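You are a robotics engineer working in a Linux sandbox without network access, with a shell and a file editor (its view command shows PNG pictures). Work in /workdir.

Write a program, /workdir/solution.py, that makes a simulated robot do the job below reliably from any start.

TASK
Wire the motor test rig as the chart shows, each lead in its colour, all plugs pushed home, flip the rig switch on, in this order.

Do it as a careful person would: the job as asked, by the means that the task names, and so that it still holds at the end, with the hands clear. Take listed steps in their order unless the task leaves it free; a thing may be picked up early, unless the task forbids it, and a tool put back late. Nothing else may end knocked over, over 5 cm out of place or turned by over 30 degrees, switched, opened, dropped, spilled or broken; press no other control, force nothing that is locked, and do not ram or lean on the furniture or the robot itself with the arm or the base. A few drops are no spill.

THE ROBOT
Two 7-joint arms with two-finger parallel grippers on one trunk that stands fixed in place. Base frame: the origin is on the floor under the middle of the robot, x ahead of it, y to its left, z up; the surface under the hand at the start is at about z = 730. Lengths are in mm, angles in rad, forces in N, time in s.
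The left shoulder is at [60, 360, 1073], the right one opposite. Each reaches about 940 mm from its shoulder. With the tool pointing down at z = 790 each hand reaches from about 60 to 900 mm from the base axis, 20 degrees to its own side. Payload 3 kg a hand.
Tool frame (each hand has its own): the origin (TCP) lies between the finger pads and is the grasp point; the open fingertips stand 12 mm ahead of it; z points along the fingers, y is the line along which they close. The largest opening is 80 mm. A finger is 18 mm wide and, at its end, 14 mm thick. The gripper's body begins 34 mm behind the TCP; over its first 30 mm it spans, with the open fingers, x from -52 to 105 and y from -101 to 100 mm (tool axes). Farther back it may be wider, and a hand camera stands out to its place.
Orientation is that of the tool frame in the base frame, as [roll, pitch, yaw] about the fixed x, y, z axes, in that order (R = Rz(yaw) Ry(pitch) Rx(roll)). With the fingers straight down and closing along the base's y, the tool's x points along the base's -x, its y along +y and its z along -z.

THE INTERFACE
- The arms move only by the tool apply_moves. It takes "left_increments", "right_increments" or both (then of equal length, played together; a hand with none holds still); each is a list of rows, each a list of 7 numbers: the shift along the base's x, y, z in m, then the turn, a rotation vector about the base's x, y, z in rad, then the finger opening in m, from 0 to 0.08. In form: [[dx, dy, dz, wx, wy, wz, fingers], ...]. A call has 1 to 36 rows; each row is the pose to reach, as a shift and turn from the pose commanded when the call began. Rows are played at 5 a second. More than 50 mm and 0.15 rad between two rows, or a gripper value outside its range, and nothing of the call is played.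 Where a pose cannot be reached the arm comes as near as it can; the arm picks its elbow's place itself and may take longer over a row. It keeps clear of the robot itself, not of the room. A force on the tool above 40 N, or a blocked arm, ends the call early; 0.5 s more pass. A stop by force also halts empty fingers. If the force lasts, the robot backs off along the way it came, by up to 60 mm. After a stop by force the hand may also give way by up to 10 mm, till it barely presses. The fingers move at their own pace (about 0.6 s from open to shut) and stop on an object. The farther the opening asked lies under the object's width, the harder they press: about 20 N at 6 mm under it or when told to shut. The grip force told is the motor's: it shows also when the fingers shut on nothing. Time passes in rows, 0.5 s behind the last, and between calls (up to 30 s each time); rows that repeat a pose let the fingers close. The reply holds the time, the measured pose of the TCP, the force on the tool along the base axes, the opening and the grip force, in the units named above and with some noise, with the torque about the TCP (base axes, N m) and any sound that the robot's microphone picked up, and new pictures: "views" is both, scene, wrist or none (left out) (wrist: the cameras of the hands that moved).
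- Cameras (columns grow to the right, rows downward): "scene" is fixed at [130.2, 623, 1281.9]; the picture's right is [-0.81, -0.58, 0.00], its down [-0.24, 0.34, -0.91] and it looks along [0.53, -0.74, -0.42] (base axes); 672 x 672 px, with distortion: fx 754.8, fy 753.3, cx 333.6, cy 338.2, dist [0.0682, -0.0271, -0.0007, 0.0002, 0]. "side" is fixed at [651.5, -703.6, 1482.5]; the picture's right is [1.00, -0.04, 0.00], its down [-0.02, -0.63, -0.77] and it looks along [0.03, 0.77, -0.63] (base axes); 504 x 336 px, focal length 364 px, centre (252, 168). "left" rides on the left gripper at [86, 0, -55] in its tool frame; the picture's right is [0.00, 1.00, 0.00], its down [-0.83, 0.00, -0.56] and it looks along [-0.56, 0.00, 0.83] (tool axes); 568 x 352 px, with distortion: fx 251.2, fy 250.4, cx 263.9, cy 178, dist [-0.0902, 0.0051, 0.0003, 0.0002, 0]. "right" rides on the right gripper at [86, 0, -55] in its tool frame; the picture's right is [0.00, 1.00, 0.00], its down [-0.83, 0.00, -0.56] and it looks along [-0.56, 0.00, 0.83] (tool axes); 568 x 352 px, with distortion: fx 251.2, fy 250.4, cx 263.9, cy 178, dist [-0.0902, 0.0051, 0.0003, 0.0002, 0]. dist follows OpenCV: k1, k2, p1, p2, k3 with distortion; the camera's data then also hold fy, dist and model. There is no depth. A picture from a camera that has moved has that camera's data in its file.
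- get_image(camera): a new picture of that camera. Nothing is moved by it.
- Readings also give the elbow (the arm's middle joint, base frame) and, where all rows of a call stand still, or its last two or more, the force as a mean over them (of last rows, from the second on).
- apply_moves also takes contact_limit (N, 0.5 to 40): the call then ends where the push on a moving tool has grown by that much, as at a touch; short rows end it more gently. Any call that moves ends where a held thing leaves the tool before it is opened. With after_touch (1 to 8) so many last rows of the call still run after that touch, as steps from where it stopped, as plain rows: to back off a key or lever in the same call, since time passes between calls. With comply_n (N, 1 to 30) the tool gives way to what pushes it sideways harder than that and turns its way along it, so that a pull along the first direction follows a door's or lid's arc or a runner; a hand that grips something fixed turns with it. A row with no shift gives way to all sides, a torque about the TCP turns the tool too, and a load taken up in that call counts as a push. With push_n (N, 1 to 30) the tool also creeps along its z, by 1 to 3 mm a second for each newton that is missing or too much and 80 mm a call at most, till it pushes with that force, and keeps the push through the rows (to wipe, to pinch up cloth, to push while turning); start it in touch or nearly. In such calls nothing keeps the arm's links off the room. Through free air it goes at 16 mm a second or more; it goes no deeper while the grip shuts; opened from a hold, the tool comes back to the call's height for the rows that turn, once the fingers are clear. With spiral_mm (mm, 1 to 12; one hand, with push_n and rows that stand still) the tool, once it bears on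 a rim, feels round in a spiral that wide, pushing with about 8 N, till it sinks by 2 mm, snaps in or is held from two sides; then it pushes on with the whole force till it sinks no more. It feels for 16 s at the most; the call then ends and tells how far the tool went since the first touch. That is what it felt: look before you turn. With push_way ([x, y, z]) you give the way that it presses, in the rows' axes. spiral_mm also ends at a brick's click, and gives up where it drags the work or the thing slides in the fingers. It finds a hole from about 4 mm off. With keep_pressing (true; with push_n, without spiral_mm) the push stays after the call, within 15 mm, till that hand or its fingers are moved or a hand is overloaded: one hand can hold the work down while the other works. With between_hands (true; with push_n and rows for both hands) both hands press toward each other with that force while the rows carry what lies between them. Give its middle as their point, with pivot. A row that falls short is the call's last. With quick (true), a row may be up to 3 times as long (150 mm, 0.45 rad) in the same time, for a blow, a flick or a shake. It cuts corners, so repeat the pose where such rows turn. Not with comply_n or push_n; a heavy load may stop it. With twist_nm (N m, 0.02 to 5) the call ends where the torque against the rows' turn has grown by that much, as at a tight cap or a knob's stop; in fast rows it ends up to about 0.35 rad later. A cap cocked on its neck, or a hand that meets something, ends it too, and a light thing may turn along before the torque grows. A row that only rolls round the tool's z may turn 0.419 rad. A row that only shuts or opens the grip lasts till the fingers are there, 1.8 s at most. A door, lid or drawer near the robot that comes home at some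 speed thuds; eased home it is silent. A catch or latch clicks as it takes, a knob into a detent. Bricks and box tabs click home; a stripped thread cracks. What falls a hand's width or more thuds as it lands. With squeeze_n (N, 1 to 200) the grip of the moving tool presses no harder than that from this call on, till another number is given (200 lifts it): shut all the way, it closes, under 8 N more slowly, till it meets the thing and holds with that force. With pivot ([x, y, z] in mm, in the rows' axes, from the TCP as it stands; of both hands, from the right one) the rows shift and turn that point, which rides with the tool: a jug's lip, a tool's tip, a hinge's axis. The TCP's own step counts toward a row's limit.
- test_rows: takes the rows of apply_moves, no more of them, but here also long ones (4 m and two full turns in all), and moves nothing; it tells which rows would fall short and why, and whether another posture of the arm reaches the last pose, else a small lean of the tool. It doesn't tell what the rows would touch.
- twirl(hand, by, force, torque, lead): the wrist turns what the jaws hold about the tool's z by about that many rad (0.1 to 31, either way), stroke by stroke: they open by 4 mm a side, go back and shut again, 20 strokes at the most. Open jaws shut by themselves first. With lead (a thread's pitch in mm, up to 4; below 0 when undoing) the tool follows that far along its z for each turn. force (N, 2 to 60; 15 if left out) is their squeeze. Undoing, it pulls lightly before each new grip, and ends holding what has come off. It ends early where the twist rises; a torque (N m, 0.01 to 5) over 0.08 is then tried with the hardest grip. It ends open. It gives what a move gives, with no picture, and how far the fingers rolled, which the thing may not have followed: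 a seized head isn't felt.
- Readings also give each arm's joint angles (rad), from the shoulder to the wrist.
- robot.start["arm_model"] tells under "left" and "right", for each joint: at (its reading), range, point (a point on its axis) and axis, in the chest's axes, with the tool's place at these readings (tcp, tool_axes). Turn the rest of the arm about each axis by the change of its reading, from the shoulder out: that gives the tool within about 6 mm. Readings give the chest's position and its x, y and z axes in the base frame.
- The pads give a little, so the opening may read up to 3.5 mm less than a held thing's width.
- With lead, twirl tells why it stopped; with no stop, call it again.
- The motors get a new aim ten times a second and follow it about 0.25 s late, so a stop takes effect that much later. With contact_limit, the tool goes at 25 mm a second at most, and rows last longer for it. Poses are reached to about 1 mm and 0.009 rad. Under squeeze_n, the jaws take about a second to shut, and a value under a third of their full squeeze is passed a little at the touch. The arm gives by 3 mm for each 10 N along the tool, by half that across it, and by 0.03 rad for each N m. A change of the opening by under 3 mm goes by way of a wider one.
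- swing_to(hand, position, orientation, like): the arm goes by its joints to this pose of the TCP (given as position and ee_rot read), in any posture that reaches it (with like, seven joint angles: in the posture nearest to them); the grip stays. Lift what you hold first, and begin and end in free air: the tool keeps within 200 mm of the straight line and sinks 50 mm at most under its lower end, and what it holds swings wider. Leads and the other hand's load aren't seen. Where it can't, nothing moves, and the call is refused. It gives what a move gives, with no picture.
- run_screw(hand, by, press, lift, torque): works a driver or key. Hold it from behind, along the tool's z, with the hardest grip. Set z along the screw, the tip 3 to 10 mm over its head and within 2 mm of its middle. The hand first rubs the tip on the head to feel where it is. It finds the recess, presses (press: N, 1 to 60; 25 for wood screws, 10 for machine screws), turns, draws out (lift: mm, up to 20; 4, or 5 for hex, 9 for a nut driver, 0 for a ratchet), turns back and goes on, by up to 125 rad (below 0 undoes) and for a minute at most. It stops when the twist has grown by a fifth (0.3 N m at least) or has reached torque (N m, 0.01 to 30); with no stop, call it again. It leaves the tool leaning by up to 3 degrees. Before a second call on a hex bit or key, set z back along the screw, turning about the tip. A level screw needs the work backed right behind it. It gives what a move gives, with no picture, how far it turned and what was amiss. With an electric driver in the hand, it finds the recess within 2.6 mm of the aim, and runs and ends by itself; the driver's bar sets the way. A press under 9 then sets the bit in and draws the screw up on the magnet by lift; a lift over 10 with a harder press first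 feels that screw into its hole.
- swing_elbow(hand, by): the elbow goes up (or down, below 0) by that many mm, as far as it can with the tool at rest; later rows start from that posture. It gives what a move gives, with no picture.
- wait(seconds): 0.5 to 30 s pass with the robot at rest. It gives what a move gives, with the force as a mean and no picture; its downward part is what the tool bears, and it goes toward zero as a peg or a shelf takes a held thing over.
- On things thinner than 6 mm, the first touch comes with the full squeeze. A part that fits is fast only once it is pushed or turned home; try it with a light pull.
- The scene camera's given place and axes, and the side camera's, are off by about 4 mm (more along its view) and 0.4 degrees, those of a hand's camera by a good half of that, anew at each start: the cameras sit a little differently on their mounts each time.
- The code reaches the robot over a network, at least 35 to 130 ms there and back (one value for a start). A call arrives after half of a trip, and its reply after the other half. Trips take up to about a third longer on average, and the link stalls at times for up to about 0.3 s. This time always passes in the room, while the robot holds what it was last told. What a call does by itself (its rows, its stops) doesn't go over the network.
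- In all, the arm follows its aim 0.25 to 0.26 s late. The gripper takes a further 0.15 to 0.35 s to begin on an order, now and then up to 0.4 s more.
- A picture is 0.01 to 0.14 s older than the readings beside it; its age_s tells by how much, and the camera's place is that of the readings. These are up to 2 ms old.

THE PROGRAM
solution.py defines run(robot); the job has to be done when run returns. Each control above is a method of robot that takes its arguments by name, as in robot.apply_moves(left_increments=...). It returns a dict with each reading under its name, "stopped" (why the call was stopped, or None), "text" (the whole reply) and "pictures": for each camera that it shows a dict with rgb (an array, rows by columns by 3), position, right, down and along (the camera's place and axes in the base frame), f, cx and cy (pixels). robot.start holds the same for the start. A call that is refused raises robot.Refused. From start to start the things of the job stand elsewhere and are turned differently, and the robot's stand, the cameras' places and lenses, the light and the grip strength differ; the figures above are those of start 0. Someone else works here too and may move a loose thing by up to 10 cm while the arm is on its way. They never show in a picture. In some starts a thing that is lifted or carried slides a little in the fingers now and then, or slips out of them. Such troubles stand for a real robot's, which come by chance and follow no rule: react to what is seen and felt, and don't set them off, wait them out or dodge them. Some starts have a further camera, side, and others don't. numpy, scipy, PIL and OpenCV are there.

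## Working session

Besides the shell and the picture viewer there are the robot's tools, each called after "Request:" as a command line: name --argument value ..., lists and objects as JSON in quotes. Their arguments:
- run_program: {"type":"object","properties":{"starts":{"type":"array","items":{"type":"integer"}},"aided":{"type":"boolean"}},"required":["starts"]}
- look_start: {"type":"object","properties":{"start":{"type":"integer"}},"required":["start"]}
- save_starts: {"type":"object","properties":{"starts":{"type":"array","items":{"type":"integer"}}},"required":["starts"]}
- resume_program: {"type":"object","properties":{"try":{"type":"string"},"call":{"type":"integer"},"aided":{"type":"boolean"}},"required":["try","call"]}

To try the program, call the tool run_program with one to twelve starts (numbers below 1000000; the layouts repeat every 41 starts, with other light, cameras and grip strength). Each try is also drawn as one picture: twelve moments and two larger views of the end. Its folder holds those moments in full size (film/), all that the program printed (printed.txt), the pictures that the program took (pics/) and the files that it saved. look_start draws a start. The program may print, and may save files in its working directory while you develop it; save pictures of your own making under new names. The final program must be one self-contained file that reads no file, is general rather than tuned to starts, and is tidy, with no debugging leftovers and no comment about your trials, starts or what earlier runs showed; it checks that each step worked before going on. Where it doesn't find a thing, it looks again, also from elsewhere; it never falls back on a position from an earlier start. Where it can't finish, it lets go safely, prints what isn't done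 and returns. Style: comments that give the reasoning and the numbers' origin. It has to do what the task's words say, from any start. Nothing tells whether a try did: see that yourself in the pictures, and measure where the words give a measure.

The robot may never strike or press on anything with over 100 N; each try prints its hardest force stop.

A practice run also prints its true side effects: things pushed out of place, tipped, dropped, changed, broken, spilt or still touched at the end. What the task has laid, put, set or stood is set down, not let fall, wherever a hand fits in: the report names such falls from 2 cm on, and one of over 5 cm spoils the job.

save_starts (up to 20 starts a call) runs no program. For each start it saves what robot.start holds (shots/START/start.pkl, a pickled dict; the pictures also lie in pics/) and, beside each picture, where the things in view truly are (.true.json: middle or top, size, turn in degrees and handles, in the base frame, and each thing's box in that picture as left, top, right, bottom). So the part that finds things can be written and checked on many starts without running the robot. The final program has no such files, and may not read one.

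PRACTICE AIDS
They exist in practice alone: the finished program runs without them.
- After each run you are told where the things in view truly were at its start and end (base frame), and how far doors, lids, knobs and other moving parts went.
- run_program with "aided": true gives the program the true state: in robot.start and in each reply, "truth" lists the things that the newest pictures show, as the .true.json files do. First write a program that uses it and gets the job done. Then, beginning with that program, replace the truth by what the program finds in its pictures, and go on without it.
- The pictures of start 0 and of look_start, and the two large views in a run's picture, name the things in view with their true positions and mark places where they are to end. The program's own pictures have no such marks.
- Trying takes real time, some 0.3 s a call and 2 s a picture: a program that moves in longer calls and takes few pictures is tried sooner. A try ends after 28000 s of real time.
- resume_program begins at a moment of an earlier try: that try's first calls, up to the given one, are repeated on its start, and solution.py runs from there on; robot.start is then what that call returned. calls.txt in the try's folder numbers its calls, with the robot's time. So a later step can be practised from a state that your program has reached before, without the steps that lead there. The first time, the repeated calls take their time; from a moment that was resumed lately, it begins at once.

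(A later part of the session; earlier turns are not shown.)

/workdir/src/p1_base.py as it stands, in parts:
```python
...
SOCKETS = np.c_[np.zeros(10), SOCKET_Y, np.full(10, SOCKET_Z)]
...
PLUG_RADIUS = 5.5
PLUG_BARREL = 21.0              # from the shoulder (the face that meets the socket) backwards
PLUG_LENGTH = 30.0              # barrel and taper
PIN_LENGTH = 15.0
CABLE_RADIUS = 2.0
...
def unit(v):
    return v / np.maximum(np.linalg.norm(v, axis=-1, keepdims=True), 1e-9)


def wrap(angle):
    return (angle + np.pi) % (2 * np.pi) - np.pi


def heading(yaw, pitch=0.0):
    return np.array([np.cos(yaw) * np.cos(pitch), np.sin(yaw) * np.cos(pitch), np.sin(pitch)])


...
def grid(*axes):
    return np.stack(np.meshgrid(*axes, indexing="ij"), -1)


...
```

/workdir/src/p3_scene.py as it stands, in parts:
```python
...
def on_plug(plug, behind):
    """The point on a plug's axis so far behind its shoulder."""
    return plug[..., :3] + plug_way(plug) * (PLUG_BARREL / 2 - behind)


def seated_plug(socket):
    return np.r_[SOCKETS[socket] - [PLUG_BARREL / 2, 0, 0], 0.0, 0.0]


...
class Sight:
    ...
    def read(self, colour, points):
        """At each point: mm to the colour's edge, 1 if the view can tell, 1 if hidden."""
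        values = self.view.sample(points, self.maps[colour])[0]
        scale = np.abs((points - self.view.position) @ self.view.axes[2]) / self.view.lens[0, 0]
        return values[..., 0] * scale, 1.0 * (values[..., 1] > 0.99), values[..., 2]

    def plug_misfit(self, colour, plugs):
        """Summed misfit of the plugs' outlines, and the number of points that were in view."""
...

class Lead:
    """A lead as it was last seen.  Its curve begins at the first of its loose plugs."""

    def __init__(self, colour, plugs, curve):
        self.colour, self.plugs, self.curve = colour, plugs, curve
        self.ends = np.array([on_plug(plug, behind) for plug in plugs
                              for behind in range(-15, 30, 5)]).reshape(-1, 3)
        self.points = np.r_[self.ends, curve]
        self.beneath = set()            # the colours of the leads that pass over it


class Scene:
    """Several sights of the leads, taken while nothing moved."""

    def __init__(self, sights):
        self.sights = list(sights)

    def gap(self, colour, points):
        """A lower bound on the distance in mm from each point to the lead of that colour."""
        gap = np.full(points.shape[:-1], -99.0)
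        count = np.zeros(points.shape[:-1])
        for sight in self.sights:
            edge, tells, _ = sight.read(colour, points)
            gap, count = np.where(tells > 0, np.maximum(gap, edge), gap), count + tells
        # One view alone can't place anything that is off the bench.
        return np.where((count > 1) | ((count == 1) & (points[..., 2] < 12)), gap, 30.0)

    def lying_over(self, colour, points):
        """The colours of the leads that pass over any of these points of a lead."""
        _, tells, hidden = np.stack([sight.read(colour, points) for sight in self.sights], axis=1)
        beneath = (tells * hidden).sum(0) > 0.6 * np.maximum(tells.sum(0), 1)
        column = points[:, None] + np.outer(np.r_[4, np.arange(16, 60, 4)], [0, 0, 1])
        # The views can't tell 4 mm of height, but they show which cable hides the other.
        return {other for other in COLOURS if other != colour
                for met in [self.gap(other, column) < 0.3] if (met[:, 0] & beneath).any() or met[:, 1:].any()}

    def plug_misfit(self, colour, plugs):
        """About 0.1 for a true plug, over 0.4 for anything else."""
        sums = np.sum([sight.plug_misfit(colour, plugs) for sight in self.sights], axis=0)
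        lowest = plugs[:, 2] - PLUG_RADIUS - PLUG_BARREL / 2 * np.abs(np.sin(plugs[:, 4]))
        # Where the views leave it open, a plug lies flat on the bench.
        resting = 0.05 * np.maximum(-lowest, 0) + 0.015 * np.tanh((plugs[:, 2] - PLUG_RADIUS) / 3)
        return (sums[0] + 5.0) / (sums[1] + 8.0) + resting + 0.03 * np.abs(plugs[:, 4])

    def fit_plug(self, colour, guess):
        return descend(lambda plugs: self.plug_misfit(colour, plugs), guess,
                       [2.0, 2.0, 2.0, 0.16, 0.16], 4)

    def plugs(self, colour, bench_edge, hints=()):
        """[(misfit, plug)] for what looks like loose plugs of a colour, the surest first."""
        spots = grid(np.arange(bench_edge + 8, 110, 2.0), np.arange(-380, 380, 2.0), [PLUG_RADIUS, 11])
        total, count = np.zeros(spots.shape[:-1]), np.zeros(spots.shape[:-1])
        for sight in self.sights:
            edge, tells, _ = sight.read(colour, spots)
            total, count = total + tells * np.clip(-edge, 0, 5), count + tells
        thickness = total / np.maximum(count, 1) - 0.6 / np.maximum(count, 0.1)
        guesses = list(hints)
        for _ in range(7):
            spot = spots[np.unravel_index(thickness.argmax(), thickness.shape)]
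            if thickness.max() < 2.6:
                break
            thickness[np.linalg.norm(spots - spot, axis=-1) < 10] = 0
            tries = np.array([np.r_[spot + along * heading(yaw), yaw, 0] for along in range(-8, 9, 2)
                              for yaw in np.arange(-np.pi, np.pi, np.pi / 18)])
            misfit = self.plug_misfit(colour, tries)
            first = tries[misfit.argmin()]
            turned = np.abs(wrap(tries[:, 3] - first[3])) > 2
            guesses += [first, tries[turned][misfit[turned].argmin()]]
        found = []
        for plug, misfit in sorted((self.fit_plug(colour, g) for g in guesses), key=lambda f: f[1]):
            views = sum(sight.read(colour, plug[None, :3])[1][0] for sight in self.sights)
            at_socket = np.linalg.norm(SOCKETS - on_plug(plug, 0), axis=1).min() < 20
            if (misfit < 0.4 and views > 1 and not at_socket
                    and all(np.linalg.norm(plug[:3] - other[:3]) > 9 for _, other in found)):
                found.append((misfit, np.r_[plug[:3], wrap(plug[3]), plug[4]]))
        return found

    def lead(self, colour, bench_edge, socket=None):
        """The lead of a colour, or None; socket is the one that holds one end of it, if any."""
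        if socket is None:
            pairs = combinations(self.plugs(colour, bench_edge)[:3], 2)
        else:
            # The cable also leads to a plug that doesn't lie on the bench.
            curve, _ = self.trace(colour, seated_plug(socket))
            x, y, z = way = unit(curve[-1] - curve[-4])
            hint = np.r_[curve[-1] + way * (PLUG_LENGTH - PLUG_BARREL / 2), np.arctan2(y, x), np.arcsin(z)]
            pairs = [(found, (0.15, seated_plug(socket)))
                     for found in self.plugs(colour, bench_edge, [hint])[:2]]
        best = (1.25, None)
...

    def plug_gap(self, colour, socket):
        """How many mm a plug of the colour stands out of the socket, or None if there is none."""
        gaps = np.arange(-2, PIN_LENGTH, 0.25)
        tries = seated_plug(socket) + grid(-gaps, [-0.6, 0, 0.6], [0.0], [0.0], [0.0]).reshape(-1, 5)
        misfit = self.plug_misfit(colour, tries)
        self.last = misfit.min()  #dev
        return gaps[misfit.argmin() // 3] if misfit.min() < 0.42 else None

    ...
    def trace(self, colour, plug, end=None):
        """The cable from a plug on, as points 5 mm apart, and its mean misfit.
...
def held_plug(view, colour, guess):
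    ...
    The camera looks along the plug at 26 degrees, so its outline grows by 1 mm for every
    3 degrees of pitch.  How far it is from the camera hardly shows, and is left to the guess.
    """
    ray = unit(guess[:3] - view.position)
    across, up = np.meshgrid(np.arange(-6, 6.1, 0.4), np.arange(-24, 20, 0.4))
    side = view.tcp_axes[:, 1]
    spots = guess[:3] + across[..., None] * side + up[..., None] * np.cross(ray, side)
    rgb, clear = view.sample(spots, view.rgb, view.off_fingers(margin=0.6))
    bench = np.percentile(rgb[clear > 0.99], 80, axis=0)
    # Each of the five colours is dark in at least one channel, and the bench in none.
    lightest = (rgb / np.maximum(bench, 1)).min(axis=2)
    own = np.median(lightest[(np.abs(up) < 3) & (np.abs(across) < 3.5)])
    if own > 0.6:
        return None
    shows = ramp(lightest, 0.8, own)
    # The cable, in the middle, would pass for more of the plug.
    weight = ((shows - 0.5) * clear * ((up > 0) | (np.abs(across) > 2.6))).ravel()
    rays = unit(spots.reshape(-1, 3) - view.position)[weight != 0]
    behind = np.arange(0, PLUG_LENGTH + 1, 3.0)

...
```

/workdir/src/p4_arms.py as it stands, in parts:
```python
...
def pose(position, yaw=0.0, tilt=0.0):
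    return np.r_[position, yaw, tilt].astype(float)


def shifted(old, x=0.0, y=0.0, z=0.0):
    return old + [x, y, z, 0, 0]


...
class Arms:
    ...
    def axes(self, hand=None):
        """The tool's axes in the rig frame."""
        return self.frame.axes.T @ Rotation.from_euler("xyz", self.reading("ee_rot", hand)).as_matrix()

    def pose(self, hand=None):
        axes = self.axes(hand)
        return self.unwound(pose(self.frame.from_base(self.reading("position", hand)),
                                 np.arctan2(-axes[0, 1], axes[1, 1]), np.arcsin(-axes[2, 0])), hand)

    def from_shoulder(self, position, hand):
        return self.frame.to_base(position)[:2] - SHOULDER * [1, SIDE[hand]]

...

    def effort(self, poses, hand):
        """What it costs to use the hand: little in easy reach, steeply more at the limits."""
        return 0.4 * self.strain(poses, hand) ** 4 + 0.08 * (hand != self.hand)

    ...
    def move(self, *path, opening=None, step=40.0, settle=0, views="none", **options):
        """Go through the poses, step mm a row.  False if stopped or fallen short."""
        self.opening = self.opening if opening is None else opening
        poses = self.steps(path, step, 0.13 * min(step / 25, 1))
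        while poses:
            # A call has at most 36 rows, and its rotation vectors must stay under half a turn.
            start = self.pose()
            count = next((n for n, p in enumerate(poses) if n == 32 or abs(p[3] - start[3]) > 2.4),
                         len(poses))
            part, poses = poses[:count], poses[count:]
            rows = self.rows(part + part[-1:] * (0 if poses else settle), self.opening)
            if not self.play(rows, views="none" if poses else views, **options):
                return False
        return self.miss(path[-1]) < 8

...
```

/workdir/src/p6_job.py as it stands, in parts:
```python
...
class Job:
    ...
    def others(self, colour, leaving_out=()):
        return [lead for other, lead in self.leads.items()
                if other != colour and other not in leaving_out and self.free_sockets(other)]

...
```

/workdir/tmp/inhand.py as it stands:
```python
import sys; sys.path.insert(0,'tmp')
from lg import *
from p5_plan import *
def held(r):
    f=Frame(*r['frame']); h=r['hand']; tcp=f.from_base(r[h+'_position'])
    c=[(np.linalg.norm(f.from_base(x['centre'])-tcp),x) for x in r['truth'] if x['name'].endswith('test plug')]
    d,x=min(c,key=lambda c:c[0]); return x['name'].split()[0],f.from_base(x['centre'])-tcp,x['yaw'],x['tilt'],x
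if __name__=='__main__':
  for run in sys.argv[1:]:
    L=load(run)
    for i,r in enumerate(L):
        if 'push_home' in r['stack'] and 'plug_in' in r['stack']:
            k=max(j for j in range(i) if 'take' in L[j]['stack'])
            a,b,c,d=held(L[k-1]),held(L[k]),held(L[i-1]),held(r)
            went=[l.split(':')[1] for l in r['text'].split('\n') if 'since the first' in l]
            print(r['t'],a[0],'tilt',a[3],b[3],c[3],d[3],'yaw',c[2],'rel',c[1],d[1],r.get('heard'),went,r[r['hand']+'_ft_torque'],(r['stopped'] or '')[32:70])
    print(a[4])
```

View /workdir/tmp/lay.png

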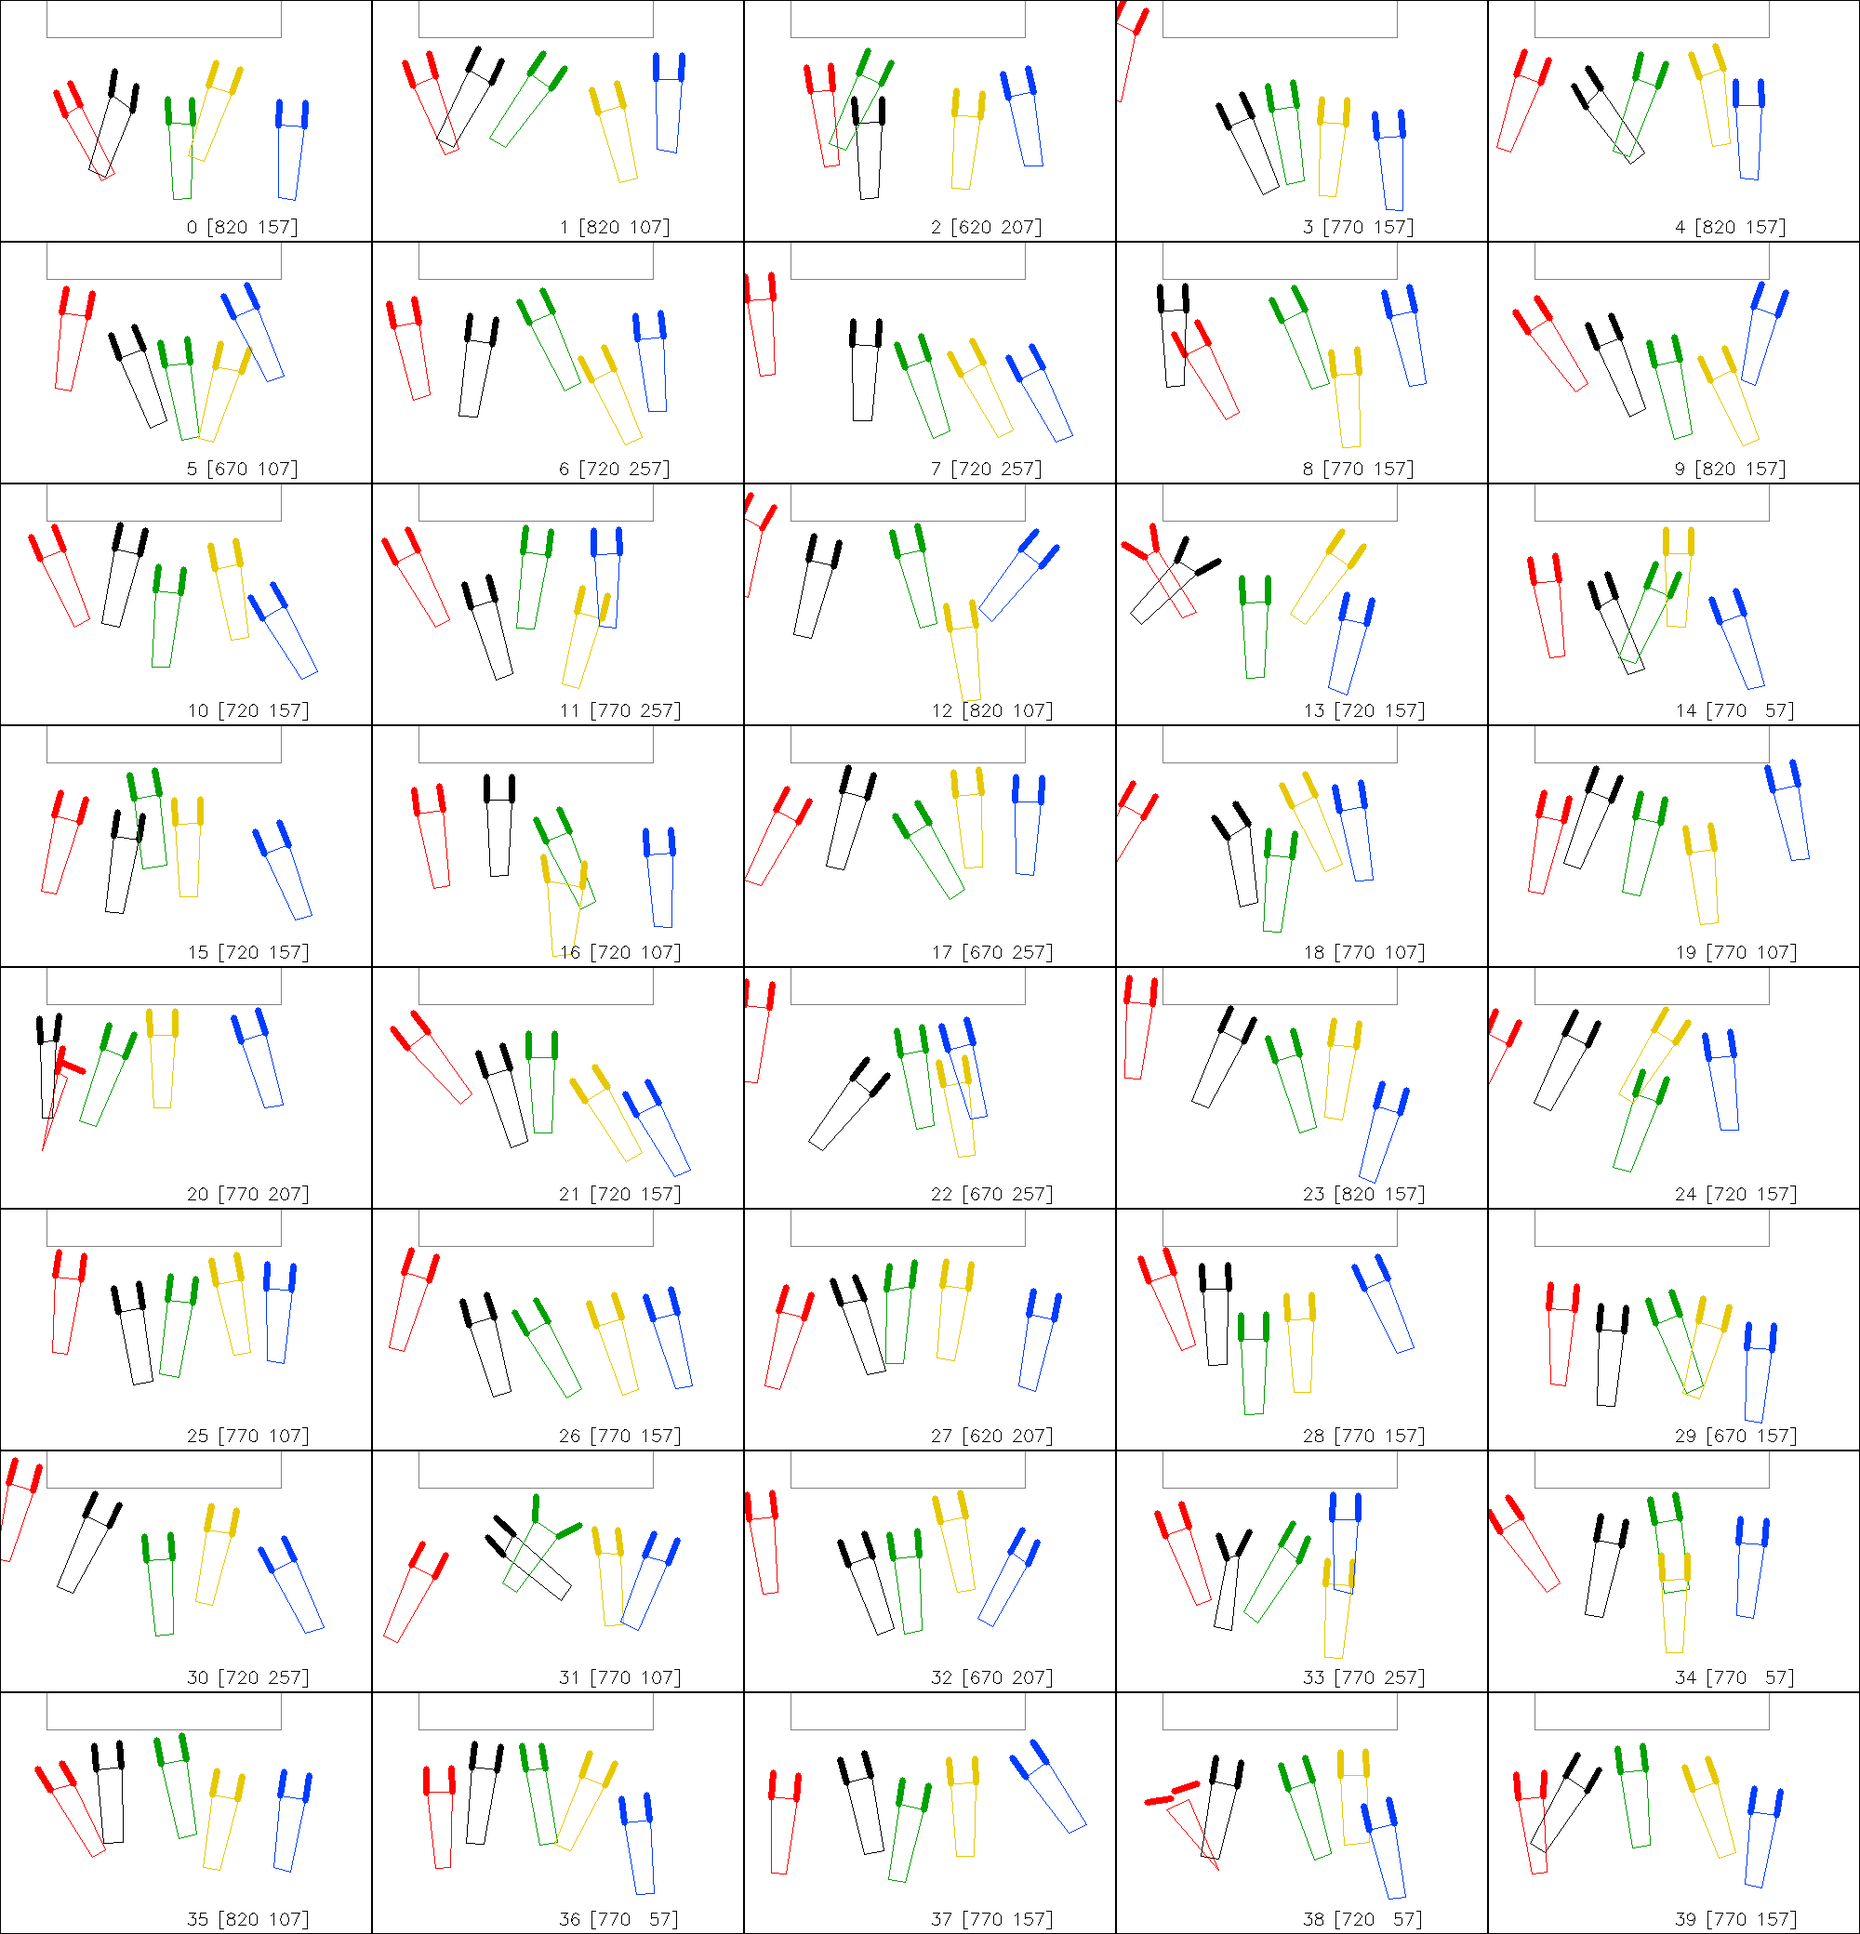

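```bash
cd /workdir && cp -r src src_5lane && python - <<'EOF'
import re
p='src/p3_scene.py'; s=open(p).read()
old=s[s.index('class Lead:'):s.index('    def lying_over')]
new='''class Lead:
    """A lead as it was last seen.  Its curve begins at a loose end, if it has one."""

    def __init__(self, colour, plugs, curve, seen=slice(None)):
        self.colour, self.plugs, self.curve = colour, plugs, curve
        along = np.arange(-PIN_LENGTH, PLUG_LENGTH, 3.0)[:, None]
        self.ends = np.reshape([on_plug(plug, along) for plug in plugs], (-1, 3))
        self.pins = np.reshape([on_plug(plug, along[:5]) for plug in plugs], (-1, 3))
        self.cable = curve[seen]
        self.points = np.r_[self.ends, self.cable]


def distances(points, others):
    """From each of the points to the nearest of the others."""
    return cKDTree(np.r_[others, np.full((1, others.shape[1]), 1e4)]).query(points)[0]


class Scene:
    """Several sights of the leads, taken while nothing moved, and what is known of the leads."""

    def __init__(self, sights, leads):
        self.sights, self.leads = list(sights), leads

    def gap(self, colour, points):
        """A lower bound on the distance in mm from each point to the lead of that colour."""
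        gap = np.full(points.shape[:-1], -99.0)
        count = np.zeros(points.shape[:-1])
        for sight in self.sights:
            edge, tells, _ = sight.read(colour, points)
            gap, count = np.where(tells > 0, np.maximum(gap, edge), gap), count + tells
        # One view alone can't place anything that is off the bench.
        gap = np.where((count > 1) | ((count == 1) & (points[..., 2] < 12)), gap, 30.0)
        if colour in self.leads:
            # The pins are bare metal, and the bench's seams and edge look like black cable.
            gap = np.minimum(gap, distances(points, self.leads[colour].pins) - CABLE_RADIUS)
            if colour == "black":
                gap = np.maximum(gap, distances(points, self.leads[colour].points) - 50)
        return gap

'''
s=s.replace(old,new)

old=s[s.index('    def plugs(self'):s.index('    def plug_gap(')]
new='''    def plugs(self, colour, bench_edge, hints=()):
        """[(misfit, plug)] for what looks like loose plugs of a colour, the surest first."""
        spots = grid(np.arange(bench_edge + 8, 110, 2.0), np.arange(-380, 380, 2.0),
                     [PLUG_RADIUS, 11])
        total, count, bulk = np.zeros((3,) + spots.shape[:-1])
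        for sight in self.sights:
            edge, tells, _ = sight.read(colour, spots)
            total, count = total + tells * np.clip(-edge, 0, 5), count + tells
            bulk += tells * (edge < -13)                # thicker than two plugs side by side
        thickness = total / np.maximum(count, 1) - 0.6 / np.maximum(count, 0.1)
        thickness[ndimage.maximum_filter(bulk > 0.5 * count, (17, 17, 1))] = 0
        guesses = list(hints)
        for _ in range(10):
            spot = spots[np.unravel_index(thickness.argmax(), thickness.shape)]
            if thickness.max() < 2.6:
                break
            thickness[np.linalg.norm(spots - spot, axis=-1) < 10] = 0
            tries = np.array([np.r_[spot + along * heading(yaw), yaw, 0]
                              for along in range(-8, 9, 2)
                              for yaw in np.arange(-np.pi, np.pi, np.pi / 18)])
            misfit = self.plug_misfit(colour, tries)
            if misfit.min() < 0.6:
                first = tries[misfit.argmin()]
                turned = np.abs(wrap(tries[:, 3] - first[3])) > 2
                guesses += [first, tries[turned][misfit[turned].argmin()]]
        found = []
        for plug, misfit in sorted((self.fit_plug(colour, g) for g in guesses), key=lambda f: f[1]):
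            views = sum(sight.read(colour, plug[None, :3])[1][0] for sight in self.sights)
            at_socket = np.linalg.norm(SOCKETS - on_plug(plug, 0), axis=1).min() < 20
            if (misfit < 0.4 and views > 1 and not at_socket
                    and all(np.linalg.norm(plug[:3] - other[:3]) > 9 for _, other in found)):
                found.append((misfit, np.r_[plug[:3], wrap(plug[3]), plug[4]]))
        return found

    def lead(self, colour, bench_edge, sockets):
        """The lead of a colour, or None; the sockets are those that hold an end of it."""
        ends = [(0.15, seated_plug(socket)) for socket in sockets]
        hidden = (0.65, None)           # a plug that isn't to be seen is worse than any that is
        hints = list(self.leads[colour].plugs) if colour in self.leads else []
        if len(sockets) == 2:
            pairs = [ends]
        elif sockets:
            # The cable also leads to a plug that doesn't lie on the bench.
            curve, _ = self.trace(colour, ends[0][1])
            x, y, z = way = unit(curve[-1] - curve[-4])
            hints.append(np.r_[curve[-1] + way * (PLUG_LENGTH - PLUG_BARREL / 2),
                               np.arctan2(y, x), np.arcsin(z)])
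            pairs = product(self.plugs(colour, bench_edge, hints)[:2] + [hidden], ends)
        else:
            pairs = combinations(self.plugs(colour, bench_edge, hints)[:3] + [hidden], 2)
        least_doubt, lead = 1.25, None
        for (misfit, plug), (other_misfit, other) in pairs:
            if misfit + other_misfit + 0.2 > least_doubt:
                continue
            if plug is None:
                curve, cable_misfit = self.trace(colour, other)
                curve = curve[::-1]
            else:
                curve, cable_misfit = self.trace(colour, plug, other)
            # Two clear plugs are proof enough, even if much of the cable is out of sight.
            doubt = misfit + other_misfit + 0.25 * min(cable_misfit, 2.6)
            if doubt < least_doubt:
                loose = [p for p in (plug, other)[:2 - len(sockets)] if p is not None]
                seen = self.cable_misfit(colour, curve) < 3
                least_doubt, lead = doubt, Lead(colour, loose, curve, seen)
                lead.doubt = (misfit, other_misfit, cable_misfit)  #dev
        return lead

'''
s=s.replace(old,new)
s=s.replace('''    bench = np.percentile(rgb[clear > 0.99], 80, axis=0)
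    # Each of the five colours is dark in at least one channel, and the bench in none.
    lightest = (rgb / np.maximum(bench, 1)).min(axis=2)
''','''    # The bench is lighter beyond the plug than in the hand's shadow.
    for half in (up > 0, up <= 0):
        rgb[half] /= np.maximum(np.percentile(rgb[half & (clear > 0.99)], 85, axis=0), 1)
    # Each of the five colours is dark in at least one channel, and the bench in none.
    lightest = rgb.min(axis=2)
''')
open(p,'w').write(s)

p='src/p4_arms.py'; s=open(p).read()
s=s.replace('''            start = self.pose()
            count = next((n for n, p in enumerate(poses) if n == 32 or abs(p[3] - start[3]) > 2.4),
                         len(poses))
''','''            count = next((n for n, p in enumerate(poses)
                          if n == 32 or abs(p[3] - poses[0][3]) > 2.3), len(poses))
''')
s=s.replace('''    def effort(self, poses, hand):''','''    def off_shoulder(self, goal, hand):
        """The pose, moved outwards if it is too near the shoulder."""
        out = self.from_shoulder(goal[:3], hand)
        return shifted(goal, *unit(out) @ self.frame.axes[:2, :2] * max(345 - np.hypot(*out), 0))

    def effort(self, poses, hand):''')
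open(p,'w').write(s)
EOF
cat tmp/t_held.py
```

```text
import sys,re; sys.path.insert(0,'tmp')
from inhand import *
ims=[]
for run in sys.argv[1:]:
    L=load(run); G=[eval(l[l.index('['):l.index(']')+1]) for l in open(run+'/dev.txt') if l.startswith('  held')]
    R=[r for r in pics(L,'present') if not r['stopped']]; out=[]
    for r,g in zip(R,G):
        v=mkview(r); c,rel,yaw,tilt,x=held(r)
        p=held_plug(v,c,np.array(g))
        true=tilt-90 if tilt<90 else 90-tilt
        e=(p[:3]+3*plug_way(p)-v.tcp-rel) if p is not None else None
        out.append(f"{c[:3]} true {true} guess {np.degrees(g[4]):.0f} "+('None' if p is None else f"err {np.degrees(p[4])-true:.1f} {e[[0,2]]}"))
        u,w=v.project(v.tcp+rel).round().astype(int)
        im=r['pictures'][r['hand']]['rgb'][w-50:w+40,u-22:u+22,::-1][::-1,::-1]
        im=cv2.resize(im,None,fx=3,fy=3,interpolation=cv2.INTER_CUBIC)
        if p is not None: cv2.putText(im,f"{np.degrees(p[4])-true:.1f}",(5,260),0,.55,(0,255,255),1)
        ims.append(im)
    print(run,' | '.join(out))
show(ims[:40],10,1)
```

```bash
cd /workdir && python tmp/t_held.py runs/012_start3 runs/012_start25 runs/012_start38 runs/012_start13 2>&1 | tr '|' '\n' | awk '{print}' | cut -c1-70 | column -c 200
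```

```text
bash: column: command not found
```

```bash
cd /workdir && python tmp/t_held.py runs/012_start3 runs/012_start25 runs/012_start38 runs/012_start13 2>&1 | sed 's/ \[[^]]*\]//g; s/ guess -\?[0-9]*//g; s/true //g'
```

```text
runs/012_start3 yel -27 err 0.3 | yel -27 err -2.4 | blu -26 err 2.2 | blu -27 err -1.5 | bla -26 err -0.1 | bla -34 err -0.8 | red -25 err 0.9 | red -23 err -1.0 | gre -23 err 1.4 | gre -27 err -0.2
runs/012_start25 bla -27 err 1.6 | bla -27 err 2.0 | yel -27 err -1.3 | yel -29 err -3.4 | gre -27 err -1.3 | gre -26 err -2.5 | red -27 err 2.0 | red -26 err -1.0 | blu -26 err 0.0 | blu -26 err -2.3
runs/012_start38 bla -26 err -0.7 | bla -26 err -1.6 | yel -24 err 0.4 | yel -27 err -1.2 | gre -27 err 1.0 | gre -28 err 0.8 | blu -22 err 0.6 | blu -26 err -0.2 | red -28 err -0.8 | red -23 err -1.1
runs/012_start13 bla -23 err 1.8 | bla -25 err -0.7 | yel -26 err 0.2 | yel -27 err 0.9 | gre -26 err 0.9 | gre -25 err -0.3 | blu -26 err 1.0 | blu -30 err -0.6
```

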